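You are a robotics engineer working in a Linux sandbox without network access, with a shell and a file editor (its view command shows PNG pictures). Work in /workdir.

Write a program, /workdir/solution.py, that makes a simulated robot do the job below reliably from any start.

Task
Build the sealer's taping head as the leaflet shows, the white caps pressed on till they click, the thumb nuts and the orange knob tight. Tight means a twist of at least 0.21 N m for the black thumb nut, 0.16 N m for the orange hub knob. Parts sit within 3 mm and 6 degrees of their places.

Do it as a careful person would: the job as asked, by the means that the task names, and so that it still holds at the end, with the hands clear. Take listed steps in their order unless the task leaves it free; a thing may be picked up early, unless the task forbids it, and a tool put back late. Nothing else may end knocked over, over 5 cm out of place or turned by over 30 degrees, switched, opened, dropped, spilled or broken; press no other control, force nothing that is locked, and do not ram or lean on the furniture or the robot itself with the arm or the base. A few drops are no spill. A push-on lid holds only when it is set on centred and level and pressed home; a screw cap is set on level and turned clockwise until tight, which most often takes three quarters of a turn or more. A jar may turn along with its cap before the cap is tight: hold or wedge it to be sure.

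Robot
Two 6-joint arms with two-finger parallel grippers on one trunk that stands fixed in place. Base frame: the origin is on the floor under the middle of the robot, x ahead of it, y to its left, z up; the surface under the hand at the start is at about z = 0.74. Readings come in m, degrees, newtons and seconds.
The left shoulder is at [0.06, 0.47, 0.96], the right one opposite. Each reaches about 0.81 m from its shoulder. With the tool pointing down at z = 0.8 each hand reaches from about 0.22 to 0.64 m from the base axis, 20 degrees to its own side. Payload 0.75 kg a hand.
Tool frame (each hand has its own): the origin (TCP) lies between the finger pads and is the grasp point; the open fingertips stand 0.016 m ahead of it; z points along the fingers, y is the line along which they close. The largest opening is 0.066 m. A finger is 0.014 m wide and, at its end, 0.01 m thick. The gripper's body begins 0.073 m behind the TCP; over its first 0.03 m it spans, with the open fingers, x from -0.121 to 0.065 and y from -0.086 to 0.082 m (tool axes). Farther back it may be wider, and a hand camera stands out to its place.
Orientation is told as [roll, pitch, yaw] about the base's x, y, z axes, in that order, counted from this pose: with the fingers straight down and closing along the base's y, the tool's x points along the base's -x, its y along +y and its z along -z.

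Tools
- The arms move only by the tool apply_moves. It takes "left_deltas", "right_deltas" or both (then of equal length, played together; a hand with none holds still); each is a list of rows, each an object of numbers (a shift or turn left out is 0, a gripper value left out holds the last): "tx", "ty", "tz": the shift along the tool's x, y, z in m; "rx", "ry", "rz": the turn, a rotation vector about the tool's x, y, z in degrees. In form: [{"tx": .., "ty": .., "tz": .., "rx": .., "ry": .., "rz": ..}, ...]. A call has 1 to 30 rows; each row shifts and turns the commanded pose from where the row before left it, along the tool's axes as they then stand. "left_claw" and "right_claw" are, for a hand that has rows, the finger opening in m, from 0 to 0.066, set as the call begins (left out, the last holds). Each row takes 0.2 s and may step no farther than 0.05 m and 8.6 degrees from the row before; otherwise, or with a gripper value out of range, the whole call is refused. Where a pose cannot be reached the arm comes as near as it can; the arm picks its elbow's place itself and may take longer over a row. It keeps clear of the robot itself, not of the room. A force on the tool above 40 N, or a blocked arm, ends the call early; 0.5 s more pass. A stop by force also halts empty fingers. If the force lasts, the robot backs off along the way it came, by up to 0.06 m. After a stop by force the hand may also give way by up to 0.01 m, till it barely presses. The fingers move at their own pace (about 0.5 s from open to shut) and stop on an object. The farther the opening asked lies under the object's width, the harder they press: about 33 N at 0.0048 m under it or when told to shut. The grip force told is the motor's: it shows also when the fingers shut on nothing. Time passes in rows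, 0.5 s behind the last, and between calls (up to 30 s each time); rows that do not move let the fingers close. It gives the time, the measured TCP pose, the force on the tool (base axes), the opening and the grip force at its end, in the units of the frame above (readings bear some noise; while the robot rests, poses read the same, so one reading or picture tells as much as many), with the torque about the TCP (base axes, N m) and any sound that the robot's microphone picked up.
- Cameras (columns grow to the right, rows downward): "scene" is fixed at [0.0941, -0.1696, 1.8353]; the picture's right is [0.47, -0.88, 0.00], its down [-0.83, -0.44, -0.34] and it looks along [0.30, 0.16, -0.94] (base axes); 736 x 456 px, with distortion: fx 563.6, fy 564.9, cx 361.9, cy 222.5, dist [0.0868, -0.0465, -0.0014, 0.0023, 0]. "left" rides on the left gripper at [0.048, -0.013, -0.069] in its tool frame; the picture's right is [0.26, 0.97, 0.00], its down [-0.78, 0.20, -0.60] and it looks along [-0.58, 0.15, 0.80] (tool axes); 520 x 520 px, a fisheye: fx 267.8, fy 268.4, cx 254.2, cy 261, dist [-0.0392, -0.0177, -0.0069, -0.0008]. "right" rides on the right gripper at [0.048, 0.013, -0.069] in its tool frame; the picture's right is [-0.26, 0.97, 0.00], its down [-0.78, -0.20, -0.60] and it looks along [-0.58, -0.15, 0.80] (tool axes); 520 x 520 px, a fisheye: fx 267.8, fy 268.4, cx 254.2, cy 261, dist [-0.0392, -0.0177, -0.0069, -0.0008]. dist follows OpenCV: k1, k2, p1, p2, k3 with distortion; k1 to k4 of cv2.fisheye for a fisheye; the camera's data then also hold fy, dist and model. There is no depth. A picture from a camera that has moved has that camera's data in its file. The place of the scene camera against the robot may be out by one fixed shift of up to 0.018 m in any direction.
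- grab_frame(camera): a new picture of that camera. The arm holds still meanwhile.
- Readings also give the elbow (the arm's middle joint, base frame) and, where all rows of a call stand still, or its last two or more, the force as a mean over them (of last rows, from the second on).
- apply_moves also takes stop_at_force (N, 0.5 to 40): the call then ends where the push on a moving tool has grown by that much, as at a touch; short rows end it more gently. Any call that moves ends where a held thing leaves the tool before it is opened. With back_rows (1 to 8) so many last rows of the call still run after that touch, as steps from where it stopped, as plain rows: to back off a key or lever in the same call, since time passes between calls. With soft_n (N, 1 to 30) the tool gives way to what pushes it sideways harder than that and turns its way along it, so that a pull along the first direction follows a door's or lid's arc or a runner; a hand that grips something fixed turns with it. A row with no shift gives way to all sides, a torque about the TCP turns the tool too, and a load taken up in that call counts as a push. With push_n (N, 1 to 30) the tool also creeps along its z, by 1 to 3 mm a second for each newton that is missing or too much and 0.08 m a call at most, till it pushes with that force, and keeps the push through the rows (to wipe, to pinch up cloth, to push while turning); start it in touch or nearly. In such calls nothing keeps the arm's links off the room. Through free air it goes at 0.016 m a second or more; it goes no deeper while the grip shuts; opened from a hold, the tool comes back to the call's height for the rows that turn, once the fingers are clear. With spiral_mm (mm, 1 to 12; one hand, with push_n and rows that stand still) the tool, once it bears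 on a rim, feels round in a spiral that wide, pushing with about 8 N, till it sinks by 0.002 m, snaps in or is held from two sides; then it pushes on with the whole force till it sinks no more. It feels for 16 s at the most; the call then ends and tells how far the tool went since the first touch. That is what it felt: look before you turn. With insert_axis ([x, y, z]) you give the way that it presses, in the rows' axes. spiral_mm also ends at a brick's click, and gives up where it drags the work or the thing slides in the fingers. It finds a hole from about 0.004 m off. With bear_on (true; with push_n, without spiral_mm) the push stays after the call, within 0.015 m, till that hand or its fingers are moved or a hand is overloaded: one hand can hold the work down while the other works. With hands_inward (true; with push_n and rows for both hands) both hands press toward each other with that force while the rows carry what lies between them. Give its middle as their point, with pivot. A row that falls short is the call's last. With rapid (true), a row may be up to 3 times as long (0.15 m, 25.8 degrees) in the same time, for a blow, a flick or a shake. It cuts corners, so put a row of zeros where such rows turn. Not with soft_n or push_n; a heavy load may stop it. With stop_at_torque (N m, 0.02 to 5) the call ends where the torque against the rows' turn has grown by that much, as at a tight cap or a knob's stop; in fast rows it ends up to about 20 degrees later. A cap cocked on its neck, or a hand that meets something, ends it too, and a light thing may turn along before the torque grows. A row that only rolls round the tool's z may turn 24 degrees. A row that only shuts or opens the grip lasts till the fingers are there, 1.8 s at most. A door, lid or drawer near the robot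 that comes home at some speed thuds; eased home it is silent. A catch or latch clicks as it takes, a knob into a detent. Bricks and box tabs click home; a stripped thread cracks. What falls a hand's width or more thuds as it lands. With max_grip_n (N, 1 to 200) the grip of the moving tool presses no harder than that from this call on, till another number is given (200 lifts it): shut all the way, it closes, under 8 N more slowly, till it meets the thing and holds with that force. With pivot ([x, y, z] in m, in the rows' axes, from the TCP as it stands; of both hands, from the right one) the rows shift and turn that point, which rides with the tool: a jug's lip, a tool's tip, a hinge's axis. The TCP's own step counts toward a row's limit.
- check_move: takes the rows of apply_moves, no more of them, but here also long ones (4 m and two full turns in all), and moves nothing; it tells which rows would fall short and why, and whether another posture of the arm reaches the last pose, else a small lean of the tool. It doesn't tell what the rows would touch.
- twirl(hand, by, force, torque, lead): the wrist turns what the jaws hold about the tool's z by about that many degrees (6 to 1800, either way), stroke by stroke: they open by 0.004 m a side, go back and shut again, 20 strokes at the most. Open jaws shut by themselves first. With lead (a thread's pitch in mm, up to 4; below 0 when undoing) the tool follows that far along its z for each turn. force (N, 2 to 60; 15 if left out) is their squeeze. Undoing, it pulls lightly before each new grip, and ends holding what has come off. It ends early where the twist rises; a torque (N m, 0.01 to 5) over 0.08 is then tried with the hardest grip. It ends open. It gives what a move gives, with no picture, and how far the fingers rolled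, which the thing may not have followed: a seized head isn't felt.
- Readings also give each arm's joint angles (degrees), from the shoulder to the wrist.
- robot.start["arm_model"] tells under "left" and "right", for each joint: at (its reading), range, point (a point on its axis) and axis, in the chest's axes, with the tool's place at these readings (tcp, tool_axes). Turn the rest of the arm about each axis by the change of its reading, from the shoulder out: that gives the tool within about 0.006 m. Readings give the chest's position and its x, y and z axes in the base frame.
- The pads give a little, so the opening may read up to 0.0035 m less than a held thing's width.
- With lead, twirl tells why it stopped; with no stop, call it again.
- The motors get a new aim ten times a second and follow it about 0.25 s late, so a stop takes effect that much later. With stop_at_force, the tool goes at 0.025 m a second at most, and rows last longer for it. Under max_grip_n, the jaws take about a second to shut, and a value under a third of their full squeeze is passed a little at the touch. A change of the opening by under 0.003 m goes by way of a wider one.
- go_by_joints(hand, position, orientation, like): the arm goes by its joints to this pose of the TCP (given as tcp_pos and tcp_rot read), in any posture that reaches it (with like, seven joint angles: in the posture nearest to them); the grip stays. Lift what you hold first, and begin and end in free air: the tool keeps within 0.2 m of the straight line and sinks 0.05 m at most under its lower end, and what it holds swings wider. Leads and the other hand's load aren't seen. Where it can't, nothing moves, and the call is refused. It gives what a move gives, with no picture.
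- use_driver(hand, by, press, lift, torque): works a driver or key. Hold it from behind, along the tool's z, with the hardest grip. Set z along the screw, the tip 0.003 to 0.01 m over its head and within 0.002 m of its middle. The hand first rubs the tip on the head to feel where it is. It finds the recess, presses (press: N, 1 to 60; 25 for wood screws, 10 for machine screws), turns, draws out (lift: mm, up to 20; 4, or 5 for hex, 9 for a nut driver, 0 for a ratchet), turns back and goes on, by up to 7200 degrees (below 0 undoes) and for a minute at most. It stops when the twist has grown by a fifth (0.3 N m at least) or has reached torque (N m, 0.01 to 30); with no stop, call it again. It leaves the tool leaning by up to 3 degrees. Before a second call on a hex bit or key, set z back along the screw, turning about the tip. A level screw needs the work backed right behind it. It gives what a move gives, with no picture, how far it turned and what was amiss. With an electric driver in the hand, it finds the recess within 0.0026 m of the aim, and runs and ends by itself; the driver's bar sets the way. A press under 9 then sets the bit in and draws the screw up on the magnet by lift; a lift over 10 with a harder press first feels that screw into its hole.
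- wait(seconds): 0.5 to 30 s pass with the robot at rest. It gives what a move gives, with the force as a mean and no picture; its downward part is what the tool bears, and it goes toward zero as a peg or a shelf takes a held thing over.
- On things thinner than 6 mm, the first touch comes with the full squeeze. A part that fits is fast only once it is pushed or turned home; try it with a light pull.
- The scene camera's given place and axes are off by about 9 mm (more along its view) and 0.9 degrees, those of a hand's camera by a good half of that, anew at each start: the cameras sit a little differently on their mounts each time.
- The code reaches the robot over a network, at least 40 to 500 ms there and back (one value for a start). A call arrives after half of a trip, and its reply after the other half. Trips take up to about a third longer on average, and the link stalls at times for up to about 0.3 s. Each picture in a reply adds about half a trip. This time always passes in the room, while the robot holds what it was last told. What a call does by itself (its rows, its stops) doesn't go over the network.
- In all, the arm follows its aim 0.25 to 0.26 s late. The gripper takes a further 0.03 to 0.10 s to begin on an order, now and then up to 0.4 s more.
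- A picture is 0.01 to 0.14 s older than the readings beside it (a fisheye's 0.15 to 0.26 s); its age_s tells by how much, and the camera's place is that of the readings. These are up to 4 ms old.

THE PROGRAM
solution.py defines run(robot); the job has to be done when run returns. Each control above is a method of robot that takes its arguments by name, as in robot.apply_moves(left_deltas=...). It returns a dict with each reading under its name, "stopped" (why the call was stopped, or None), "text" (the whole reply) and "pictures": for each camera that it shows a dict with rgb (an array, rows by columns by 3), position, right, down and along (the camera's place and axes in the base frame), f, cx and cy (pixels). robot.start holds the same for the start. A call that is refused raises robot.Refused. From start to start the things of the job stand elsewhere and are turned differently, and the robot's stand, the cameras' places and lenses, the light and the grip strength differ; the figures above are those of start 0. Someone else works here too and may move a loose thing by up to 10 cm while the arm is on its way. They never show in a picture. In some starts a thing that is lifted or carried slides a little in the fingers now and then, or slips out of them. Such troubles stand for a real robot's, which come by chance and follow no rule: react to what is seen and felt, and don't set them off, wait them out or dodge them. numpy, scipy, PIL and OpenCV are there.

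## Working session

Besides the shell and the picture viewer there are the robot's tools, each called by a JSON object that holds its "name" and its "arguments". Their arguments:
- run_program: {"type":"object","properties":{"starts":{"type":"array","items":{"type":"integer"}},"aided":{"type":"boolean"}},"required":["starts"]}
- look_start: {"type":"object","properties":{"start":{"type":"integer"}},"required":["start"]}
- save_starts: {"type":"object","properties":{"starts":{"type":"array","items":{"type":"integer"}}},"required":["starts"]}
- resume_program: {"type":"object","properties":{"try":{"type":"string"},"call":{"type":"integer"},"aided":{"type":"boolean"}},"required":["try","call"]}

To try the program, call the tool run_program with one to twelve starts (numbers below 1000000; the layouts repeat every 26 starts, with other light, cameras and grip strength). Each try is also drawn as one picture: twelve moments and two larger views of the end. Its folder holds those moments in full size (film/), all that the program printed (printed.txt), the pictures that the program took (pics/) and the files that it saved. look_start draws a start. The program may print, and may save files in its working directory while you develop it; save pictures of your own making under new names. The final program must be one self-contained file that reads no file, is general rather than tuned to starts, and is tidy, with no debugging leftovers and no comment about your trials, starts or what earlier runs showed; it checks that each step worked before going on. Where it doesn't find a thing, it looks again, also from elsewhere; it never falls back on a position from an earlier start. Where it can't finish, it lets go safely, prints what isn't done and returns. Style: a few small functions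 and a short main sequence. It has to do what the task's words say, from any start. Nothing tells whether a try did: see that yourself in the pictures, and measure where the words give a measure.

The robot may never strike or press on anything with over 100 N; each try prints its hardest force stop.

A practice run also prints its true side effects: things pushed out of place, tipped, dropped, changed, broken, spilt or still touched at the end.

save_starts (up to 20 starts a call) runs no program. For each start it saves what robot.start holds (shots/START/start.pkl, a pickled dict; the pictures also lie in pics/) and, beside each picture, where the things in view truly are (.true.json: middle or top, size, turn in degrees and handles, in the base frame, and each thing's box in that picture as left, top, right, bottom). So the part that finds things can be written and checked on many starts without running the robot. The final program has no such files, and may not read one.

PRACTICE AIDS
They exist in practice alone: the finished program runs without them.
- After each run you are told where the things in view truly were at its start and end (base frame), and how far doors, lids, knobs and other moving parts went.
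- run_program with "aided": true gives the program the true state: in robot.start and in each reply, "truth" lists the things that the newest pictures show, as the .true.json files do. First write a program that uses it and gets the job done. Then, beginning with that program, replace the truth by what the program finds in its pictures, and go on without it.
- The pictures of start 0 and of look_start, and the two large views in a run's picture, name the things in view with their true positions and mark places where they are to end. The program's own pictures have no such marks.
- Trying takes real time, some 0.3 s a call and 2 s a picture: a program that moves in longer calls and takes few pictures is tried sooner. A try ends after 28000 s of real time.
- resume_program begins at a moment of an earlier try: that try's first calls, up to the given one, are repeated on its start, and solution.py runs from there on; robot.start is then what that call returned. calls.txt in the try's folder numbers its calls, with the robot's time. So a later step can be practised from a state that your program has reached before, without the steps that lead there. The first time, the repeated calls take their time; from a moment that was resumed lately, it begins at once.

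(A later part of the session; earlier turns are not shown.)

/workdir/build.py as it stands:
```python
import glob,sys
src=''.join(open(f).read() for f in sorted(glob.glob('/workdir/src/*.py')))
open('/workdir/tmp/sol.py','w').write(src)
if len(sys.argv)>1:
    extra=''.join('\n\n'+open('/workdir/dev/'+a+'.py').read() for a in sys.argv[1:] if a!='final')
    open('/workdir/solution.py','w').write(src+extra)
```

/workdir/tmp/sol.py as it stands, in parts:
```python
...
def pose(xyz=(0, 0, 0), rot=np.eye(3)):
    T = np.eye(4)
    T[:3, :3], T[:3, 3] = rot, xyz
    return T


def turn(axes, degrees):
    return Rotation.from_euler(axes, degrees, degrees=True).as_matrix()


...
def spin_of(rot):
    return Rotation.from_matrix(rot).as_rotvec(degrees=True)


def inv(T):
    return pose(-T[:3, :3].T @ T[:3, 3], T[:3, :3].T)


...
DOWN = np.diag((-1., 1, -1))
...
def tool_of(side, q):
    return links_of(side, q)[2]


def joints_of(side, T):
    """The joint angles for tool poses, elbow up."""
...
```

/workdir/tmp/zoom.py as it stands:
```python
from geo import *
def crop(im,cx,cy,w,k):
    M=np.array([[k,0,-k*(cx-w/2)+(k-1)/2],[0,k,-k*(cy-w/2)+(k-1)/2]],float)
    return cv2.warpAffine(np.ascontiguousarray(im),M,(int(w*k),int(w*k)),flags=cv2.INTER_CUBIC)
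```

```bash
cd /workdir; cat src/c_view.py src/d_hand.py src/e_kinematics.py
```

```text
# ---------------------------------------------------------------- pictures

TABLE_RGB = np.array([96., 116., 100.])


def colour_tables():
    """For each named colour, how well each of 64**3 white-balanced RGB values fits it."""
    rgb = np.indices((64, 64, 64)).reshape(3, -1).T.astype(np.float32) * 4 + 2
    hue, saturation, value = cv2.cvtColor(rgb[None], cv2.COLOR_RGB2HSV)[0].T
    light = rgb.mean(1) + 5
    warmth, greenness = (rgb[:, 0] - rgb[:, 2]) / light, (rgb[:, 1] - rgb[:, ::2].mean(1)) / light
    dark, neutral = ramp(light, 62, 48), ramp(greenness, .12, .08)

    def near(middle, half):
        return ramp(abs((hue - middle + 180) % 360 - 180), half + 5, half)

    tables = {
        'green': ramp(abs(warmth + .02), .16, .1) * (1 - neutral) * (1 - dark),
        'yellow': near(52, 9) * ramp(saturation, .5, .65) * ramp(value, 70, 110),
        'brass': near(50, 16) * ramp(saturation, .4, .52) * ramp(value, 25, 40),
        'red': near(3, 10) * ramp(saturation, .45, .6) * ramp(value, 40, 60),
        'orange': near(21, 6) * ramp(saturation, .58, .7) * ramp(value, 80, 120),
        'blue': near(222, 15) * ramp(saturation, .2, .35) * ramp(value, 30, 45),
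        'wood': near(31, 8) * ramp(saturation, .25, .33) * ramp(saturation, .68, .58) * ramp(value, 60, 85),
        'brown': np.maximum(ramp(warmth, .05, .14) * ramp(light, 150, 125), dark) * ramp(abs(warmth - .2), .45, .35),
        'black': np.maximum(ramp(light, 100, 80) * neutral, dark) * ramp(abs(warmth) * light, 24, 14),
        'white': ramp(light, 70, 110) * ramp(abs(warmth), .42, .3) * neutral,
        'grey': ramp(light, 55, 75) * ramp(abs(warmth), .35, .22) * neutral,
        'steel': 1 + 0 * value, 'hole': 1 + 0 * value}
    return dict(tables, bush=tables['white'], core=tables['wood'], ruddy=np.maximum(tables['red'], tables['orange']))


COLOURS = colour_tables()


class View:
    """A white-balanced picture of a hand's fisheye camera and the camera's pose T."""

    def __init__(self, picture, gain=np.ones(3)):
        self.lens = [np.array(v, np.float32) for v in (
            (picture['f'], picture['fy']), (picture['cx'], picture['cy']), picture['dist'])]
        self.T = pose(1000 * np.array(picture['position']), np.array([picture[k] for k in ('right', 'down', 'along')]).T)
        self.T[:3, :3] = spin(spin_of(self.T[:3, :3]))
        rgb = np.ascontiguousarray(picture['rgb'])
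        hue, saturation, value = cv2.split(cv2.cvtColor(rgb, cv2.COLOR_RGB2HSV))
        table = (hue > 45) & (hue < 100) & (saturation > 20) & (value > 45)
        self.gain = TABLE_RGB / np.median(rgb[table], 0) if table.mean() > .02 else gain
        self.rgb = cv2.GaussianBlur(rgb * self.gain.astype(np.float32), (0, 0), .6)
        self.code = np.minimum(self.rgb / 4, 63).astype(np.int32) @ np.array((4096, 64, 1), np.int32)
        self.clear = np.zeros(rgb.shape[:2], np.uint8)
        self.clear[5:-5, 5:-5] = cv2.circle(self.clear.copy(), tuple(map(int, self.lens[1])), 270, 1, -1)[5:-5, 5:-5]

    @property
    def eye(self):
        return self.T[:3, 3]

    def pixels(self, points):
        focus, centre, k = self.lens
        local = ((points - self.eye) @ self.T[:3, :3]).astype(np.float32)
        radius = np.hypot(local[..., 0], local[..., 1]) + 1e-6
        angle = np.minimum(np.arctan2(radius, local[..., 2]), 1.4)
        a2 = angle * angle
        scale = angle * (1 + a2 * (k[0] + a2 * (k[1] + a2 * (k[2] + a2 * k[3])))) / radius
        return local[..., :2] * scale[..., None] * focus + centre

    def at(self, image, pixels):
        index = np.clip(np.rint(pixels), 0, np.array(image.shape[1::-1]) - 1).astype(np.int32)
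        return image[index[..., 1], index[..., 0]]

    def blank(self, points, margin=3):
        """Leaves the convex hull of the points out of all measurements."""
        hull = cv2.convexHull(np.rint(self.pixels(points)).astype(np.int32))
        cv2.fillConvexPoly(self.clear, hull, 0)
        cv2.polylines(self.clear, [hull], True, 0, 2 * margin)


# Edge points of a model, and for each the picture's edges across it: their offsets in pixels and strengths.
Trace = namedtuple('Trace', 'points normals scale offsets strengths')


def visible_edges(view, thing, scene):
    """The thing's edge points that no other thing of the scene and no finger hides."""
    eye = put(inv(thing.T), view.eye)
    points, normals, owner, outer = thing.shape.edges(eye)
    seen = ~thing.shape.hides(eye, points, owner)
    points, normals = put(thing.T, points), normals @ thing.T[:3, :3].T
    seen &= view.at(view.clear, view.pixels(points)) > 0
    sight = thing.centre - view.eye
    for other in scene:
        apart = other.centre - view.eye
        apart = length(apart - sight * np.clip(apart @ sight / (sight @ sight), 0, 1))
        if other is not thing and apart < other.shape.radius + thing.shape.radius:
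            back = inv(other.T)
            seen[seen] = ~other.shape.hides(put(back, view.eye), put(back, points[seen]))
    return points[seen], normals[seen], thing.shape.colours[owner[seen]], outer[seen]


def trace(view, points, normals, colours, outer, reach):
    """Looks for the edges of the right colour in the picture, up to reach pixels to both sides of each point."""
    if not len(points):
        return Trace(points, normals, np.ones(0), *np.zeros((2, 0, 2 * reach + 1)))
    pixels = view.pixels(points)
    along = unit(view.pixels(points + .3 * np.cross(unit(points - view.eye), normals)) - pixels)
    across = along[:, ::-1] * np.float32((1, -1))
    scale = ((view.pixels(points + .3 * normals) - pixels) * across).sum(1) / .3
    across *= np.sign(scale)[:, None]
    steps = np.arange(-reach - 2, reach + 3, dtype=np.float32)
    line = pixels[:, None] + steps[:, None] * across[:, None]
    one, two = (cv2.remap(view.rgb, line + side * along[:, None], None, cv2.INTER_LINEAR) for side in (-.7, .7))
    change = (one + two)[:, 2:] - (one + two)[:, :-2]
    slope, skew = length(change) / 4, length(one - two)[:, 2:-2] / 1.4
    before, peak, after = slope[:, :-2], slope[:, 1:-1], slope[:, 2:]
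    offsets = steps[2:-2] + np.clip((after - before) / (2 * (2 * peak - before - after) + 1e-6), -.5, .5)
    strengths = (peak >= before) * (peak > after) * peak ** 2 / (peak ** 2 + 2 * skew ** 2 + 25)
    code, member = view.at(view.code, line), np.empty(line.shape[:2], np.float32)
    for colour in set(colours):
        member[colours == colour] = COLOURS[colour][code[colours == colour]]
    inside, outside = member[:, :-4], member[:, 4:]
    plain, hole = np.isin(colours, ('steel', 'hole'))[:, None], (colours == 'hole')[:, None]
    strengths *= np.where(plain, .7, inside * np.where(outer[:, None], 1 - .7 * outside, .6 * outside))
    strengths *= (~hole | (change[:, 1:-1].sum(-1) > 0)) * view.at(view.clear, line[:, 2:-2])
    return Trace(points, normals, abs(scale), offsets, strengths)


def match(found, expected, blur):
    """For each point the edge that best fits the expected offset: how far it is from that, and its weight."""
    miss = found.offsets - expected[:, None]
    weight = found.strengths / (1 + (miss / blur) ** 2) ** 2
    rows, best = np.arange(len(miss)), weight.argmax(1)
    return miss[rows, best], weight[rows, best]


def align(look, frame, spread, reach):
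    """The rigid motion that brings a model onto its edges in the pictures.

    look(motion, reach) traces the moved model. The motion is about the given frame, whose three shifts and
    three turns are expected to stay within spread. Also gives the motion's six numbers and their information."""
    x, prior = np.zeros(6), np.diag(np.array(spread, float) ** -2)
    motion, information = np.eye(4), prior
    for span in [r for r in (40, 20, 10, 5) if r < reach * 1.4] + [3, 2]:
        found = look(motion, span)
        normals, arms = found.normals @ frame[:3, :3], put(inv(frame), found.points) - x[:3]
        slopes = np.c_[normals, np.radians(np.cross(arms, normals))] * found.scale[:, None]
        step = np.zeros(6)
        for blur in span * np.array((1, .7, .5, .5)):
            miss, weight = match(found, slopes @ step, blur)
            weighted = slopes.T * weight / (1 + blur ** 2 / 2)
            information = weighted @ slopes + prior
            step += np.linalg.solve(information, weighted @ miss - prior @ (x + step))
        x += step
        motion = frame @ pose(x[:3], spin(x[3:])) @ inv(frame)
    return motion, x, information


def joined(traces):
    return Trace(*map(np.concatenate, zip(*traces)))


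def fit_thing(thing, views, scene, spread, reach, axes=np.eye(3)):
    """Moves the thing to where the pictures show it."""
    start = thing.T

    def look(motion, span):
        thing.T = motion @ start
        return joined([trace(view, *visible_edges(view, thing, scene), span) for view in views])

    motion, _, information = align(look, pose(thing.centre, axes), spread, reach)
    thing.T = motion @ start
    return information


def fit_camera(view, things, scene, spread, reach):
    """Moves the camera to where the things, as the picture shows them, put it."""
    edges = [np.concatenate(part) for part in zip(*(visible_edges(view, thing, scene) for thing in things))]
    start = view.T

    def look(motion, span):
        view.T = inv(motion) @ start
        found = trace(view, *edges, span)
        return found._replace(points=put(motion, found.points), normals=found.normals @ motion[:3, :3].T)

    motion, _, information = align(look, pose(view.eye), spread, reach)
    view.T = inv(motion) @ start
    return information


def support(thing, views, scene, reach=2):
    """How well the pictures bear out the thing's edges (0 to 1), and how many edge points they show."""
    found = joined([trace(view, *visible_edges(view, thing, scene), reach) for view in views])
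    count = len(found.points)
    return match(found, np.zeros(count), reach)[1].sum() / (count + 5), count


# ---------------------------------------------------------------- the hand, in tool axes

def line(a, b, n):
    return np.linspace(a, b, n, dtype=float)


def cage(*levels):
    """Points on the edges of a tapering box, whose levels are (z, x from, x to, y from, y to)."""
    rings = np.array([[(x0, y0, z), (x1, y0, z), (x1, y1, z), (x0, y1, z)] for z, x0, x1, y0, y1 in levels], float)
    return np.vstack([line(rings, np.roll(rings, 1, 1), 5).reshape(-1, 3), line(rings[1:], rings[:-1], 5).reshape(-1, 3)])


FINGER = [cage((16.3, -1.5, 8.5, 0, 1.5), (-35, -19, 19, 4.5, 23)),
          cage((-35, -19, 19, 4.5, 23), (-42, -22, 27, 5, 25), (-54, -26, 28, 6, 27), (-73, -26, 22, 6, 27))]
FINGER_EDGES = [line((-2.3, .2, 13.9), (-22.6, 5.55, -45), 30), line((8.9, 2.2, 14.2), (18.5, 22, -32.4), 30),
                line((.5, 0, 16.3), (6.5, 0, 16.3), 5)]
PALM = cage((-73, -121, 25, -86, 86), (-80, -121, 25, -86, 86))


def both_fingers(points, gap):
    return [(points + (0, gap / 2, 0)) * (1, side, 1) for side in (1, -1)]


def finger_edges(eye, gap):
    """Points on the outline of the open fingers, with outward normals."""
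    points, normals = [], []
    for edge in FINGER_EDGES:
        for run, inner in zip(both_fingers(edge, gap), both_fingers(np.array((2, 5, -12)), gap)):
            normal = unit(np.cross(run - eye, run[-1] - run[0]))
            points.append(run)
            normals.append(normal * np.sign(((run - inner) * normal).sum(1))[:, None])
    return np.vstack(points), np.vstack(normals)


def true_mount(view, told, gap):
    """The camera's true pose on the tool, found from where it sees the open fingers."""
    view.T, black = told, COLOURS['black'][view.code]
    points, normals = finger_edges(view.eye, gap)
    shift, steps = np.zeros(3), np.indices((11, 11, 11)).reshape(3, -1).T - 5
    for size in (3, 1):
        shifts = shift + size * steps
        inside, outside = (view.at(black, view.pixels(points + side * size * normals - shifts[:, None]))
                           for side in (-.7, .7))
        shift = shifts[np.argsort((outside - inside).mean(1))[:5]].mean(0)
    start = pose(shift) @ told

    def look(motion, span):
        view.T = inv(motion) @ start
        points, normals = finger_edges(view.eye, gap)
        found = trace(view, points, normals, np.full(len(points), 'black'), np.full(len(points), True), span)
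        return found._replace(points=put(motion, points))

    return inv(align(look, pose(start[:3, 3]), (5, 5, 5, .2, .2, .2), 10)[0]) @ start


def blank_hand(view, tool, gap):
    for points in (*both_fingers(FINGER[0], gap), *both_fingers(FINGER[1], gap)):
        view.blank(put(tool, points))


# ---------------------------------------------------------------- the arms' geometry

SHOULDER = {'left': np.array((60., 470, 960)), 'right': np.array((60., -470, 960))}
UPPER_ARM, FOREARM, HAND = np.array((60., 0, 300)), 300, 199.8
DOWN = np.diag((-1., 1, -1))


def poses(places, rots):
    places, rots = np.asarray(places), np.asarray(rots)
    T = np.zeros(np.broadcast_shapes(places.shape[:-1], rots.shape[:-2]) + (4, 4))
    T[..., :3, :3], T[..., :3, 3], T[..., 3, 3] = rots, places, 1
    return T


def about(axis, degrees):
    """Turns about one of the axes 0, 1, 2, for any array of angles."""
    angle, i, j = np.radians(degrees), (axis + 1) % 3, (axis + 2) % 3
    rots = np.zeros(np.shape(angle) + (3, 3))
    rots[..., axis, axis], rots[..., i, i], rots[..., j, j] = 1, np.cos(angle), np.cos(angle)
    rots[..., j, i], rots[..., i, j] = np.sin(angle), -np.sin(angle)
    return rots


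def links_of(side, q):
    """The places and axes of the six joints, and the tool's pose."""
    rot, axes = np.eye(3), []
    for k, axis in enumerate((2, 1, 1, 2, 1, 2)):
        rot = rot @ about(axis, q[..., k])
        axes.append(rot[..., axis])
        if k == 1:
            elbow = SHOULDER[side] + rot @ UPPER_ARM
    wrist = elbow + FOREARM * axes[3]
    places = np.stack(np.broadcast_arrays(SHOULDER[side], SHOULDER[side], elbow, wrist, wrist, wrist), -2)
    return places, np.stack(axes, -2), poses(wrist + HAND * axes[5], rot)


def tool_of(side, q):
    return links_of(side, q)[2]


def joints_of(side, T):
    """The joint angles for tool poses, elbow up."""
    wrist = T[..., :3, 3] - HAND * T[..., :3, 2] - SHOULDER[side]
    upper, crank = length(UPPER_ARM), np.arctan2(UPPER_ARM[0], UPPER_ARM[2])
    bend = np.arccos(np.clip((length(wrist) ** 2 - upper ** 2 - FOREARM ** 2) / (2 * upper * FOREARM), -1, 1))
    lean = np.arctan2(length(wrist[..., :2]), wrist[..., 2])
    lean = lean - np.arctan2(FOREARM * np.sin(bend), upper + FOREARM * np.cos(bend))
    waist = np.arctan2(wrist[..., 1], wrist[..., 0])
    M = np.swapaxes(about(2, np.degrees(waist)) @ about(1, np.degrees(lean + bend)), -1, -2) @ T[..., :3, :3]
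    return np.degrees(np.stack([waist, lean - crank, bend + crank, np.arctan2(M[..., 1, 2], M[..., 0, 2]),
                                np.arccos(np.clip(M[..., 2, 2], -1, 1)), np.arctan2(M[..., 2, 1], -M[..., 2, 0])], -1))


class Model:
    """How an arm's true geometry differs from its readings, learnt from pictures of the base plate.

    The 18 errors are the joints' offsets, the base's shift and turn, and the camera's shift and turn."""
    SPREAD = np.diag((.3, .4, .3, 2.5, 2, 2.2, 1.5, 1.2, 1, .2, .35, .15, .6, .6, .6, .3, .3, .06))
    SPREAD[(0, 7, 6), (3, 3, 4)] = -.78, -2, 6.6

    def __init__(self, side, mount):
        self.side, self.first_mount, self.errors, self.sightings = side, mount, np.zeros(18), []

    @property
    def base(self):
        return pose(SHOULDER[self.side] + self.errors[6:9], spin(self.errors[9:12])) @ pose(-SHOULDER[self.side])

    @property
    def mount(self):
        return self.first_mount @ pose(self.errors[12:15], spin(self.errors[15:]))

    def tool(self, q):
        return self.base @ tool_of(self.side, q + self.errors[:6])

    def joints(self, T):
        return joints_of(self.side, inv(self.base) @ T) - self.errors[:6]

    def add_sighting(self, q, camera_on_plate, information):
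        doubt = np.linalg.inv(information) + np.diag(np.repeat((.3, .05), 3) ** 2)
        self.sightings.append((q, camera_on_plate, np.linalg.cholesky(np.linalg.inv(doubt)).T))

    def misfit(self, scaled_errors, plate_pose):
        self.errors = self.SPREAD @ scaled_errors
        q, cameras, weights = map(np.array, zip(*self.sightings))
        seen, expected = plate_pose @ cameras, self.tool(q) @ self.mount
        miss = np.c_[(seen - expected)[:, :3, 3], spin_of(seen[:, :3, :3] @ np.swapaxes(expected[:, :3, :3], 1, 2))]
        miss = np.einsum('nij,nj->ni', weights, miss)
        return np.r_[scaled_errors, (miss / (1 + length(miss)[:, None] ** 2 / 25) ** .25).ravel()]


def calibrate(models, plate, plate_known=True):
    """Fits the arms' errors, and the plate's place unless that is known, to all sightings."""
    start = plate.T

    def misfit(x):
        plate.T = start if plate_known else start @ pose((*10 * x[:2], 0), turn('z', x[2]))
        return np.concatenate([x[:3] / 20] + [model.misfit(part, plate.T)
                                              for model, part in zip(models, x[3:].reshape(-1, 18))])

    first = np.concatenate([np.zeros(3)] + [np.linalg.solve(Model.SPREAD, model.errors) for model in models])
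    misfit(least_squares(misfit, first, method='lm', max_nfev=8 * len(first), ftol=1e-4).x)
```

```bash
cd /workdir; cat src/f_find.py; cat dev/survey1.py; cat tmp/dv.py
```

```text
# ---------------------------------------------------------------- finding things

def grid(*ranges):
    return np.stack(np.meshgrid(*ranges, indexing='ij'), -1).astype(np.float32)


def plate_guesses(view):
    """Poses at which a yellow slab of the plate's size might lie on the table."""
    points = grid(np.arange(100, 750, 8), np.arange(-450, 450, 8), [TABLE + 16])[:, :, 0]
    pixels = view.pixels(points)
    yellow = (COLOURS['yellow'][view.at(view.code, pixels)] - .35) * view.at(view.clear, pixels)
    for yaw in (0, -12, 12, -24, 24):
        local = grid(np.arange(-160, 161, 8), np.arange(-160, 161, 8)) @ turn('z', yaw)[:2, :2]
        score = cv2.filter2D(yellow.astype(np.float32), -1, (abs(local) < (55, 150)).all(-1).astype(np.float32))
        score[(abs(points[..., :2] - (430, 0)) > (160, 220)).any(-1)] = 0
        yield pose(points.reshape(-1, 3)[score.argmax()] - (0, 0, 16), turn('z', yaw))


def first_sight_of_plate(view):
    """The plate as this view, whose pose is only roughly known, puts it; the view's pose is corrected to match."""
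    start, best = view.T, (0, None, view.T)
    for guess in plate_guesses(view):
        view.T, plate = start, Thing('plate', guess)
        fit_thing(plate, [view], [], (20, 20, 6, 2, 2, 6), 40)
        fit_thing(plate, [view], [], (10, 10, 6, 2, 2, 3), 20)
        level = pose((*plate.T[:2, 3], TABLE), turn('z', spin_of(plate.T[:3, :3])[2]))
        best = max(best, (support(plate, [view], [])[0], level, level @ inv(plate.T) @ start), key=lambda b: b[0])
    view.T = best[2]
    return Thing('plate', best[1]) if best[0] > .3 else None


UPRIGHT, LYING, UPTURNED = (turn('y', angle) for angle in (0, 90, 180))
CYLINDER = [(UPRIGHT, [0]), (LYING, range(0, 180, 12))]
ONE_SIDED = [(UPRIGHT, [0]), (UPTURNED, [0]), (LYING, range(0, 360, 20))]
ANY_YAW = [(UPRIGHT, range(0, 360, 4))]
# For each kind: how many there are, and the ways it can rest with the yaws at which each looks different.
STOCK = {
    'board': (1, ANY_YAW), 'leaflet': (1, [(turn('y', -62), range(-30, 31, 2))]), 'cover': (1, ANY_YAW),
    'roll': (1, [(UPRIGHT, [0])]), 'hub': (1, [(UPRIGHT, range(0, 120, 10))]),
    'black arm': (1, ANY_YAW), 'blue arm': (1, ANY_YAW),
    'link': (1, [(UPRIGHT, range(0, 180, 2))]), 'rack': (1, [(UPRIGHT, range(0, 180, 3))]),
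    'red roller': (1, CYLINDER), 'black roller': (1, CYLINDER), 'brass roller': (1, CYLINDER), 
    'knob': (1, [(UPRIGHT, range(0, 60, 10)), (UPTURNED, range(0, 60, 10)), (LYING, range(0, 360, 20))]),
    'white roller': (2, CYLINDER), 'nut': (3, ONE_SIDED), 'cap': (2, ONE_SIDED), 'tube': (3, CYLINDER)}
FURNITURE = ('plate', 'board', 'leaflet', 'rack')
LEVELS = np.array((TABLE, TABLE + 10, TABLE + 16))


class Volume:
    """For each cell of a box and each colour, the share of the views that see this colour there."""
    CELL = 3
    CHANNELS = ['green', 'brass', 'red', 'orange', 'blue', 'wood', 'brown', 'black', 'white', 'grey']
    ALIKE = {'yellow': ['brass'], 'steel': ['grey', 'white'], 'grey': ['grey', 'white'], 'white': ['white', 'grey'],
             'bush': ['white', 'grey'], 'core': ['wood'], 'ruddy': ['red', 'orange'], 'hole': []}

    def __init__(self, views, low, high):
        self.low = np.array(low, float)
        self.cells = grid(*(np.arange(a, b, self.CELL) for a, b in zip(low, high)))
        self.shares = np.zeros(self.cells.shape[:3] + (len(self.CHANNELS),), np.uint8)
        self.unseen = np.zeros(self.cells.shape[:3], np.uint8)
        table = np.stack([COLOURS[c] * 255 for c in self.CHANNELS], 1).astype(np.uint8)
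        for k in range(0, len(self.cells), 16):
            cells = self.cells[k:k + 16]
            total, weights = np.zeros(self.shares[k:k + 16].shape, np.float32), np.zeros(cells.shape[:3], np.float32)
            for view in views:
                near = (length(cells[:, :, 0] - view.eye) < 480) & (view.at(view.clear, view.pixels(cells[:, :, 0])) > 0)
                pixels = view.pixels(cells[near])
                weight = view.at(view.clear, pixels) * np.float32(300 / length(cells[near] - view.eye)) ** 2
                weights[near] += weight
                total[near] += table[view.at(view.code, pixels)] * weight[..., None]
            self.shares[k:k + 16] = total / (weights[..., None] + .2)
            self.unseen[k:k + 16] = 255 * .2 / (weights + .2)
        green = cv2.erode(np.uint8(self.shares[:, :, 0, 0] > 150), np.ones((5, 5)))
        self.on_table = cv2.dilate(cv2.fillConvexPoly(0 * green, cv2.convexHull(cv2.findNonZero(green)), 1), np.ones((3, 3)))
        self.open = self.shares * cv2.dilate(self.on_table, np.ones((9, 9)))[..., None, None]

    def holds(self, thing):
        """Whether the thing is over the table."""
        cell = np.clip((thing.centre - self.low)[:2] / self.CELL, 0, np.array(self.on_table.shape) - 1).astype(int)
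        return thing.kind == 'leaflet' or self.on_table[tuple(cell)]

    def channels(self, colour):
        return [self.CHANNELS.index(c) for c in self.ALIKE.get(colour, [colour])]

    def explain(self, thing):
        """Takes a thing's own colours out of the cells above and below it."""
        if thing.kind == 'leaflet':
            local = put(inv(thing.T), self.cells[:, :, 0])
            self.open[(abs(local[..., 1]) < 225) & (local[..., 2] < 15)] = 0
        for solid, frame in zip(thing.shape.solids, thing.shape.frames):
            ring = outline(solid._replace(r=solid.r + 3), 2)[0]
            points = put(thing.T @ frame, [(*p, z) for p in ring for z in (solid.z0, solid.z1)])
            hull = cv2.convexHull(np.rint((points - self.low)[:, 1::-1] / self.CELL).astype(np.int32))
            under = cv2.fillConvexPoly(0 * self.on_table, hull, 1) > 0
            haze = points[:, 2].max() + (20 if 'grey' in self.ALIKE.get(solid.colour, '') else 200)
            for channel in self.channels(solid.colour):
                self.open[under, :int((haze - self.low[2]) / self.CELL), channel] = 0

    def guesses(self, kind, rest, yaws, count):
        """The poses, best first, at which the colours inside a thing of this kind fit and those round it do not."""
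        shape, found = SHAPES[kind], []
        channel = self.channels(shape.solids[0].colour)[0]
        fresh, seen = np.pad(self.open[..., channel], 1), np.pad(self.shares[..., channel] + self.unseen, 1, 'edge')

        def share(volume, cells, offsets):
            index = np.clip(cells[:, None] + np.rint(offsets / self.CELL).astype(int) + 1, 1, np.array(volume.shape) - 1)
            return volume[index[..., 0], index[..., 1], index[..., 2]].mean(1) / 255

        lowest = (shape.rims[:, :3] @ rest[2]).min()
        inside, outside = shape.probes(rest)
        first = inside[inside[:, 2].argmax()]
        anchors = np.argwhere(self.open[..., channel] > 110)
        feet = self.low[2] + self.CELL * anchors[:, 2] - first[2] + lowest
        anchors = anchors[abs(feet[:, None] - LEVELS[:1 if kind in FURNITURE else 3]).min(1) <= 1.5]
        for yaw in yaws:
            rot, cells = turn('z', yaw), anchors
            for probes, keep in ((8, 300 + 6000 // len(yaws)), (80, 20 + 1000 // len(yaws))):
                score = share(fresh, cells, (inside[:probes] - first) @ rot.T)
                score -= .8 * share(seen, cells, (outside[:probes] - first) @ rot.T)
                best = np.argsort(-score)[:keep]
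                cells, score = cells[best], score[best]
            found += zip(score, poses(self.low + self.CELL * cells - rot @ first, rot @ rest))
        found = np.array([T for score, T in sorted(found, key=lambda f: -f[0]) if score > .15]).reshape(-1, 4, 4)
        centres, axes = found[:, :3] @ (*shape.centre, 1), found[:, :3, 0 if shape.radius > 55 else 2]
        left, chosen = np.arange(len(found)), []
        while len(left) and len(chosen) < count:
            chosen.append(left[0])
            left = left[(length(centres[left] - centres[left[0]]) > 12) | (axes[left] @ axes[left[0]] < .7)]
        return found[chosen]


def views_of(thing, views, count=5):
    """The views that show the thing largest."""
    points = put(thing.T, thing.shape.rims[::4, :3])
    worth = [view.at(view.clear, view.pixels(points)).mean() / length(thing.centre - view.eye) ** 2 for view in views]
    return [views[k] for k in np.argsort(worth)[::-1][:count] if worth[k] > 0] or views[:1]


def settle(thing, views, scene):
    """Fits a thing freely, and takes it to rest level on a known surface if that fits the views about as well."""
    lean = min(10, 500 / thing.shape.radius)
    fit_thing(thing, views, scene, (5, 5, 5, lean, lean, 8), 10 if thing.shape.radius < 70 else 20)
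    free, thing.support, thing.level = thing.T, support(thing, views, scene)[0], False
    axis = free[:3, 2]
    level = np.array((0, 0, np.sign(axis[2]))) if abs(axis[2]) > .7 else unit(axis * (1, 1, 0))
    T = pose(thing.centre, spin(np.degrees(np.cross(axis, level))) @ free[:3, :3]) @ pose(-thing.shape.centre)
    drop = LEVELS - put(T, thing.shape.rims[:, :3])[:, 2].min()
    if abs(drop).min() < 4 and axis @ level > .96 and thing.support > .15:
        thing.T = pose((0, 0, drop[abs(drop).argmin()])) @ T
        fit_thing(thing, views, scene, (2, 2, .5, .1, .1, 3), 3)
        flat = support(thing, views, scene)[0]
        thing.level = flat > .88 * thing.support
        thing.T, thing.support = (thing.T, flat) if thing.level else (free, thing.support)


def intrudes(thing, others):
    """Whether the thing reaches into the table or into one of the others."""
    points = put(thing.T, thing.shape.probes(UPRIGHT)[0])
    return points[:, 2].min() < TABLE - 1.5 - thing.shape.radius / 30 or any(
        np.mean(other.shape.distance(put(inv(other.T), points)) < 0) > .1 or length(other.centre - thing.centre) < 12
        for other in others)


def find(kind, count, volume, views, scene):
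    """The things of this kind, up to count of them, that the views bear out."""
    queue, tried, found = [], [], []
    for rest in STOCK[kind][1]:
        things = [Thing(kind, T) for T in volume.guesses(kind, *rest, 60 if kind == 'tube' else 6 * count)]
        things.sort(key=lambda t: -support(t, views_of(t, views, 3), [], 4)[0])
        queue += zip(range(5 * count), things)
    for rank, thing in sorted(queue, key=lambda entry: entry[0]):
        if rank > count and sum(thing.support > (.3 if kind in FURNITURE else .42) for thing in found) == count:
            break
        seen_in = views_of(thing, views, 5 if thing.shape.radius < 100 else 8)
        settle(thing, seen_in, scene)
        shifts = (0, -7, 7) if .2 < thing.support < .42 and abs(thing.T[2, 2]) < .3 and kind != 'leaflet' else (0,)
        for shift in shifts[1:]:
            tried.append(Thing(kind, thing.T @ pose((0, 0, shift))))
            settle(tried[-1], seen_in, scene)
        tried = [t for t in tried + [thing] if t.support > .22]
        found = []
        for thing in sorted(tried, key=lambda t: -t.support):
            if len(found) < count and volume.holds(thing) and not intrudes(thing, scene + found):
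                found.append(thing)
    return found


def take_stock(views, scene):
    """Adds to the scene all that it lacks and the views show."""
    volume = Volume(views, (200, -790, TABLE + 2), (840, 790, TABLE + 80))
    for thing in scene:
        volume.explain(thing)
    for kind, (count, _) in STOCK.items():
        count -= sum(thing.kind == kind for thing in scene)
        for thing in find(kind, count, volume, views, scene) if count else ():
            scene.append(thing)
            volume.explain(thing)
import pickle
np.set_printoptions(precision=2,suppress=True,linewidth=160)
def run(robot):
    LOG=[]; st=dict(robot.start); aim={}
    def read(h): return pose(1000*np.array(st[h+'_tcp_pos']),turn('xyz',st[h+'_tcp_rot'])@DOWN)
    def call(name,**kw):
        r=getattr(robot,name)(**kw); st.update({k:v for k,v in r.items() if k!='pictures'}); return r
    def rows(h,path):
        out=[]
        for T in path:
            d=inv(aim[h])@T; aim[h]=T; out.append(dict(zip(('tx','ty','tz','rx','ry','rz'),map(float,np.r_[d[:3,3]/1000,spin_of(d[:3,:3])]))))
        return out
    def go(h,T,still=3):
        a,b=joints_of(h,aim[h]),joints_of(h,T); n=1
        while True:
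            P=tool_of(h,np.linspace(a,b,n+1))
            if max(length(np.diff(P[:,:3,3],axis=0)).max()/35,max(length(spin_of(x[:3,:3].T@y[:3,:3])) for x,y in zip(P,P[1:]))/7)<=1: break
            n+=1
        r=call('apply_moves',**{h+'_deltas':rows(h,P[1:])+[{}]*still})
        LOG.append(dict(kind='move',hand=h,q0=a,q=b,qm=joints_of(h,read(h)),still=still,st={k:v for k,v in r.items() if k not in('pictures','truth')}))
        if r['stopped'] or 'short' in r['text']: print(r['text'])
    def grab(h):
        r=robot.grab_frame(camera=h); p=dict(r['pictures'][h]); p['rgb']=cv2.imencode('.png',p['rgb'])[1]
        LOG.append(dict(kind='pic',cam=h,pic=p,st={k:v for k,v in st.items() if k not in('text','truth','arm_model','pictures')},tag=''))
    for h,s in(('left',1),('right',-1)):
        aim[h]=pose((300,560*s,1020),DOWN); r=call('go_by_joints',hand=h,position=[.3,.56*s,1.02],orientation=[0,0,0]); print(r['text'][:300])
    for h,s in(('left',1),('right',-1)):
        for x,y,z,yaw,tilt in[(330,600,960,0,0),(330,430,960,0,0),(330,260,960,0,0),(330,90,960,0,0),(400,0,960,-45,20),(520,90,960,-20,20),(520,260,960,0,5),(520,430,960,0,0),(520,600,960,0,0),(660,600,960,0,22),(660,420,960,0,22),(640,240,960,-20,30),(430,140,930,-90,0),(420,60,930,20,25),(400,200,920,-60,35)]:
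            go(h,pose((x,y*s,z),turn('z',yaw*s)@turn('y',-tilt)@DOWN)); grab(h)
        T=aim[h]
        for dz in(30,0): go(h,pose((0,0,dz))@T,0); go(h,aim[h],1); go(h,aim[h],3)
        grab(h)
        go(h,pose((300,560*s,1020),DOWN))
    pickle.dump(dict(log=LOG,start={k:v for k,v in robot.start.items() if k!='truth'}),open('survey.pkl','wb'))
from sol import *
from geo import log,start,sheet,truth
from zoom import crop
import pickle,sys,time
np.set_printoptions(precision=2,suppress=True,linewidth=200)
R0=np.diag([-1.,1,-1])
from models0 import NAMES
def tcp(st,h): return pose(1000*np.array(st[h+'_tcp_pos']),turn('xyz',st[h+'_tcp_rot'])@R0)
_m={}
def mounts(s,h):
    if (s,h) not in _m:
        st=start(s); v=View(st['pictures'][h]); told=inv(tcp(st,h))@v.T; _m[s,h]=told,true_mount(v,told,66)
    return _m[s,h]
def mkview(l,s):
    h=l['cam']; told,m=mounts(s,h); v=View(l['pic']); v.read=v.T@inv(told); v.T=v.read@m; v.mount=m; v.hand=h; v.q=l['st'][h+'_joint angles']
    blank_hand(v,v.read,l['st'][h+'_finger_gap']*1000); return v
def overlay(v,things,scene,k=1.5,dim=True):
    im=(255*(np.clip(v.rgb,0,255)/255.)**.8*(np.where(v.clear,1,.6)[...,None] if dim else 1)).astype(np.uint8); im=cv2.resize(im,None,fx=k,fy=k,interpolation=cv2.INTER_CUBIC)
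    for t in things:
        f=trace(v,*visible_edges(v,t,scene),2)
        if not len(f.points): continue
        w=match(f,np.zeros(len(f.points)),2)[1]
        for u,wi in zip(v.pixels(f.points),w): cv2.circle(im,tuple(np.rint(((u+.5)*k-.5)*16).astype(int)),9,(0,255,255) if wi>.25 else (255,0,255),-1,cv2.LINE_AA,4)
    return im[::-1,::-1]
def truth_things(s,SH):
    out=[]
    for t in truth(s%26):
        n=NAMES[t['name']].replace('_',' ')
        if t['tilt']>1: continue
        sh=SH[n]; P=sh.rims[:,:3]; c=(P.min(0)+P.max(0))/2
        if n in('hub','knob'): c[:2]=0
        R=turn('z',t['yaw']+(90 if n=='cover' else 0)); p=1000*np.array(t['centre'])-R@c; p[2]=1000*t['foot_top_z'][0]
        th=Thing(n,pose(p,R)); th.shape=sh; out.append(th)
    return out
def coarse_cam(v,things,scene,sig=(10,10,10,2,2,2),rng=np.random.default_rng(0)):
    E=[]
    for t in things:
        p,n,c,o=visible_edges(v,t,scene); k=np.flatnonzero(o&~np.isin(c,('steel','hole','bush','core','grey')))
        k=k[np.linspace(0,len(k)-1,min(len(k),int(8+t.shape.radius/4))).astype(int)]; E.append((p[k],n[k],c[k]))
    p,n,c=map(np.concatenate,zip(*E)); x=np.zeros(6); C=np.diag(np.square(sig)).astype(float); e=v.eye.copy()
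    if len(p)<10: return
    for dl in (6,5,4,3,2):
        X=rng.multivariate_normal(x,C,2000); R=spin(X[:,3:]); sc=-.1*((X/sig)**2).sum(1)
        for side in(-1,1):
            code=v.at(v.code,v.pixels((p+side*dl*n-e)@R.transpose(0,2,1)+e+X[:,None,:3]))
            for col in set(c): sc-=side*COLOURS[col][code[:,c==col]].sum(1)
        B=X[np.argsort(-sc)[:40]]; x=B.mean(0); C=np.cov(B.T)*1.5+np.diag([.3]*3+[.005]*3)
    v.T=inv(pose(e+x[:3],spin(x[3:]))@pose(-e))@v.T
def survey(s):
    d=pickle.load(open(f'/workdir/runs/009_start{s}/survey.pkl','rb'))
    for l in d['log']:
        if l['kind']=='pic': l['pic']['rgb']=cv2.imdecode(l['pic']['rgb'],1)
    return d['log']
def calibrated(s,order=(3,4,12,13,14,2,5)):
    import os
    V=[mkview(l,s) for l in survey(s) if l['kind']=='pic']; f=f'/workdir/tmp/cal{s}.pkl'
    for v in V: v.q=joints_of(v.hand,v.read)
    if os.path.exists(f): plT,M=pickle.load(open(f,'rb')); plate=Thing('plate',plT)
    else:
        M={h:Model(h,mounts(s,h)[1]) for h in('left','right')}; plate=None
        for o,h in((0,'left'),(16,'right')):
            m=M[h]
            for k in order:
                v=V[o+k]
                if not m.sightings: p=first_sight_of_plate(v); plate=plate or p
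                else: v.T=m.tool(v.q)@m.mount; p=plate
                if plate_in_view(v,p)<.3: continue
                info=fit_camera(v,[p],[],(10,10,10,2,2,2),20); c,n=support(p,[v],[])
                if c>.35: m.add_sighting(v.q,inv(p.T)@v.T,info); calibrate([x for x in M.values() if x.sightings],plate,False)
        pickle.dump((plate.T,M),open(f,'wb'))
    for v in V: v.T=M[v.hand].tool(v.q)@M[v.hand].mount
    return V,plate,M
def plate_in_view(v,p): return v.at(v.clear,v.pixels(put(p.T,p.shape.rims[::5,:3]))).mean()
def orth(V,x0,x1,y0,y1,z,res=1.,q=None):
    P=grid(np.arange(x1,x0,-res),np.arange(y1,y0,-res),[z])[:,:,0]; A=[]
    for v in V:
        u=v.pixels(P); im=cv2.remap(v.rgb,u.astype(np.float32),None,cv2.INTER_LINEAR); d=length(P-v.eye); ok=(v.at(v.clear,u)>0)&(d<1.6*(v.eye[2]-z))
        im[~ok]=np.nan; A.append(im)
    import warnings; warnings.simplefilter('ignore')
    return np.nan_to_num(np.nanmedian(A,0)).clip(0,255).astype(np.uint8)
def tri(obs,z=None):
    f=lambda p: np.concatenate([v.pixels(np.array([p[0],p[1],z or p[2]]))-u for v,u in obs]+[[p[2]*1e-6]])
    r=least_squares(f,(600.,10,800),diff_step=1e-3); return r.x,abs(r.fun).max()
def scene_of(s): return [Thing(*x) for x in pickle.load(open(f'/workdir/tmp/scene{s}.pkl','rb'))]
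def zoomed(v,t,scene=None,w=None,size=240,gamma=.7):
    u=v.pixels(t.centre); w=w or 2.8*t.shape.radius*268/length(t.centre-v.eye); k=size/w
    im=crop((255*(v.rgb.clip(0,255)/255)**gamma).astype(np.uint8),u[0],u[1],w,k); im=cv2.resize(im,(size,size))
    if scene is not None:
        f=trace(v,*visible_edges(v,t,scene),2)
        if len(f.points):
            for p,wi in zip(v.pixels(f.points),match(f,np.zeros(len(f.points)),2)[1]): cv2.circle(im,tuple(np.rint(((p-u+w/2)*k+(k-1)/2)*16).astype(int)),14,(0,255,255) if wi>.25 else (255,0,255),-1,cv2.LINE_AA,4)
    return im[::-1,::-1]
```

View /workdir/start0/pics/000_scene.png

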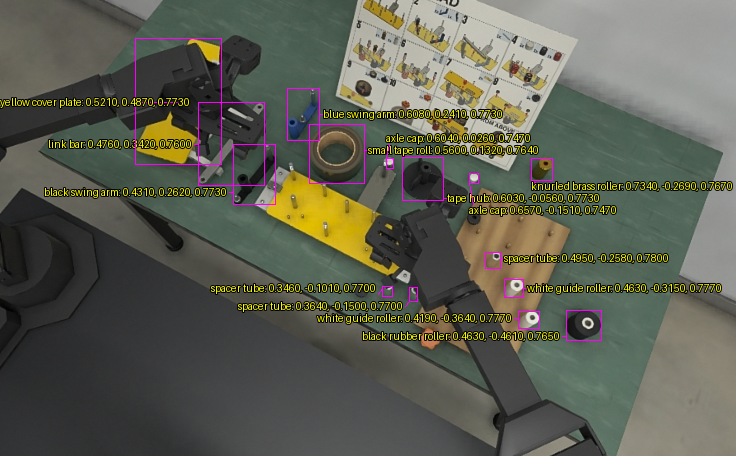

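```bash
cd /workdir; cat tmp/t16.py tmp/t17.py tmp/t19.py; cat tmp/geo.py; ls runs/009_start5 runs/009_start5/* | head -30; cat tmp/t16.py | wc -l; nproc; free -m; df -h /workdir | tail -1
```

```text
from dv import *
def describe(t):
    ax=t.T[:3,2]; return '%s(%.0f %.0f %.0f t%.0f%s s%.2f)'%(t.kind,*t.centre,np.degrees(np.arccos(np.clip(ax[2],-1,1))),'L' if t.level else '',t.support)
if __name__=='__main__':
  for s in map(int,sys.argv[1:]):
    V,plate,M=calibrated(s); V=[v for k,v in enumerate(V) if k%16!=15]; t0=time.time()
    scene=[plate]; take_stock(V,scene)
    print(s,len(scene),'%.1fs'%(time.time()-t0),' '.join(describe(t) for t in scene[1:] if t.support<.39 or (not t.level and t.kind!='leaflet')))
    pickle.dump([(t.kind,t.T) for t in scene],open(f'scene{s}.pkl','wb'))
from dv import *
for s in map(int,sys.argv[1:]):
    S=[Thing(*x) for x in pickle.load(open(f'scene{s}.pkl','rb'))]; pl=S[0].T; true=pose((round(pl[0,3]/50-.6)*50+30,round(pl[1,3]/50)*50,740)); o=''
    for t in truth(s):
        n=NAMES[t['name']].replace('_',' '); c=1000*np.array(t['centre']); C=[x for x in S if x.kind==n]
        if not C: o+=' MISSING '+n; continue
        x=min(C,key=lambda x:length(x.centre-c)); d=put(true@inv(pl),x.centre)-c; tl=np.degrees(np.arccos(x.T[2,2].clip(-1,1)))
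        if length(d)>2.5 or min(abs(tl-t['tilt']),abs(180-tl-t['tilt']) if n!='cap' else 99)>2.5: o+=' [%s %s d=%s tilt %.0f/%s]'%(n,c,np.round(d,1),tl,t['tilt'])
    print(s,o)
from t16 import *
s=int(sys.argv[1]); V,plate,M=calibrated(s); V=[v for k,v in enumerate(V) if k%16!=15]; S=scene_of(s)
print('missing',[k for k,(n,_) in STOCK.items() if sum(t.kind==k for t in S)<n])
vol=Volume(V,(200,-790,742),(840,790,820))
for kind in sys.argv[2:]:
    order=list(STOCK); S0=[t for t in S if t.kind=='plate' or order.index(t.kind)<order.index(kind)]; keep=vol.open.copy()
    for t in S0: vol.explain(t)
    for rest in STOCK[kind][1]:
        for sc,T in vol.guesses(kind,*rest,7):
            t=Thing(kind,T); c=t.centre; settle(t,views_of(t,V),S0); print('  %.2f'%sc,c.round(),describe(t),vol.holds(t),[o.kind for o in S0 if intrudes(t,[o])])
        print()
    vol.open=keep
import numpy as np, cv2, json, pickle
def ray(c,uv):
    uv=np.asarray(uv,float).reshape(-1,1,2)
    K=np.array([[c['f'],0,c['cx']],[0,c.get('fy',c['f']),c['cy']],[0,0,1]])
    if c['model']=='fisheye':
        x=(uv[:,0,0]-c['cx'])/c['f']; y=(uv[:,0,1]-c['cy'])/c['fy']
        td=np.hypot(x,y); th=td.copy(); k=c['dist']
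        for _ in range(20):
            t2=th*th
            th=td/(1+t2*(k[0]+t2*(k[1]+t2*(k[2]+t2*k[3]))))
        s=np.sin(th)/np.maximum(td,1e-9)
        d=np.stack([x*s,y*s,np.cos(th)],1)
    else:
        p=cv2.undistortPoints(uv,K,np.array(c['dist'],float))[:,0]
        d=np.c_[p,np.ones(len(p))]
    R=np.array([c['right'],c['down'],c['along']])
    d=d@R
    return d/np.linalg.norm(d,axis=1,keepdims=True)
def onplane(c,uv,z):
    d=ray(c,uv); o=np.array(c['position'])
    return o+d*((z-o[2])/d[:,2:3])
def proj(c,P):
    P=np.asarray(P,float); R=np.array([c['right'],c['down'],c['along']])
    q=(P-np.array(c['position']))@R.T
    k=c['dist']
    if c['model']=='fisheye':
        r=np.hypot(q[...,0],q[...,1]); th=np.arctan2(r,q[...,2]); t2=th*th
        s=th*(1+t2*(k[0]+t2*(k[1]+t2*(k[2]+t2*k[3]))))/np.maximum(r,1e-9)
        x=q[...,0]*s;y=q[...,1]*s
    else:
        x=q[...,0]/q[...,2];y=q[...,1]/q[...,2];r2=x*x+y*y
        g=1+r2*(k[0]+r2*(k[1]+r2*k[4]))
        x,y=x*g+2*k[2]*x*y+k[3]*(r2+2*x*x),y*g+k[2]*(r2+2*y*y)+2*k[3]*x*y
    return np.stack([c['f']*x+c['cx'],c['fy']*y+c['cy']],-1)
def start(s): return pickle.load(open(f'/workdir/shots/{s}/start.pkl','rb'))
def truth(s):
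    th={}
    for c in ['scene','left','right']:
        for t in json.load(open(f'/workdir/shots/{s}/pics/000_{c}.true.json'))['things']:
            th[(t['name'],tuple(t['centre']))]=t
    return [th[k] for k in sorted(th)]
def log(run): return pickle.load(open(f'/workdir/runs/{run}/log.pkl','rb'))
def sheet(ims,n,path='/workdir/tmp/m0.png',rgb=True):
    ims=[np.ascontiguousarray(i) for i in ims]
    ims=ims+[np.zeros_like(ims[0])]*(-len(ims)%n)
    m=np.vstack([np.hstack(ims[i:i+n]) for i in range(0,len(ims),n)])
    cv2.imwrite(path,m[...,::-1] if rgb and m.ndim==3 else m)
def ortho(pic,x0,x1,y0,y1,z,res=0.001):
    X,Y=np.meshgrid(np.arange(x1,x0,-res),np.arange(y1,y0,-res),indexing='ij')
    uv=proj(pic,np.stack([X,Y,np.full_like(X,z)],-1)).astype(np.float32)
    return cv2.remap(np.ascontiguousarray(pic['rgb']),uv[...,0],uv[...,1],cv2.INTER_CUBIC)
runs/009_start5/calls.txt
runs/009_start5/film.png
runs/009_start5/printed.txt
runs/009_start5/solution.py
runs/009_start5/survey.pkl

runs/009_start5:
calls.txt
film
film.png
pics
printed.txt
solution.py
survey.pkl

runs/009_start5/film:
00_0s.png
01_14s.png
02_19s.png
03_33s.png
04_41s.png
05_53s.png
06_58s.png
07_71s.png
08_78s.png
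09_94s.png
10_99s.png
11_109s.png

runs/009_start5/pics:
9
2
               total        used        free      shared  buff/cache   available
Mem:            3987         352        3362          13         491        3634
Swap:              0           0           0
/dev/vda        252G  2.4G   79G   3% /
```

```bash
cd /workdir; cat > dev/play1.py <<'EOF'
import pickle
def run(robot):
    LOG=[]; st=dict(robot.start); aim={}; H=('left','right')
    def read(h): return pose(1000*np.array(st[h+'_tcp_pos']),turn('xyz',st[h+'_tcp_rot'])@DOWN)
    def call(name,**kw):
        r=getattr(robot,name)(**kw); st.update({k:v for k,v in r.items() if k!='pictures'}); return r
    def rows(h,path):
        out=[]
        for T in path:
            d=inv(aim[h])@T; aim[h]=T; out.append(dict(zip(('tx','ty','tz','rx','ry','rz'),map(float,np.r_[d[:3,3]/1000,spin_of(d[:3,:3])]))))
        return out
    def note(tag): LOG.append(dict(tag=tag,t=st['time'],cmd=[joints_of(h,aim[h]) for h in H],q=[joints_of(h,read(h)) for h in H],T=[read(h) for h in H],ang=[st[h+'_joint angles'] for h in H],f=[np.r_[st[h+'_force'],st[h+'_torque']] for h in H]))
    def go(Q,n,still,tag):
        call('apply_moves',**{h+'_deltas':rows(h,tool_of(h,np.linspace(joints_of(h,aim[h]),q,n+1))[1:])+[{}]*still for h,q in zip(H,Q)}); note(tag)
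    for h,s in(('left',1),('right',-1)):
        aim[h]=pose((300,560*s,1020),DOWN); r=call('go_by_joints',hand=h,position=[.3,.56*s,1.02],orientation=[0,0,0])
    note('park'); rng=np.random.default_rng(0)
    for P in([(480,150,930,0,0),(400,-300,900,0,10)],[(560,200,900,-20,35),(620,-300,900,10,30)]):
        Q=np.array([joints_of(h,pose(p[:3],turn('z',p[3])@turn('y',-p[4])@DOWN)) for h,p in zip(H,P)])
        go(Q,16,3,'far'); S=np.array((.06,.3,.15,.08,.1,.1))
        for way in(1,-1,1):
            for k in range(14): Q=Q+way*S; go(Q,1,2,'step')
        for k in range(3): call('wait',seconds=2); note('wait')
        for k in range(10):
            d=S*rng.choice((-1,1),(2,6))*rng.uniform(10,16,(2,6)); Q=Q+d; go(Q,2,0,'jump'); go(Q,1,0,'s1'); Q=Q-d; go(Q,2,2,'back')
    print(st['text'])
    pickle.dump(LOG,open('play.pkl','wb'))
EOF
python3 build.py play1
```

```text
(no output)
```

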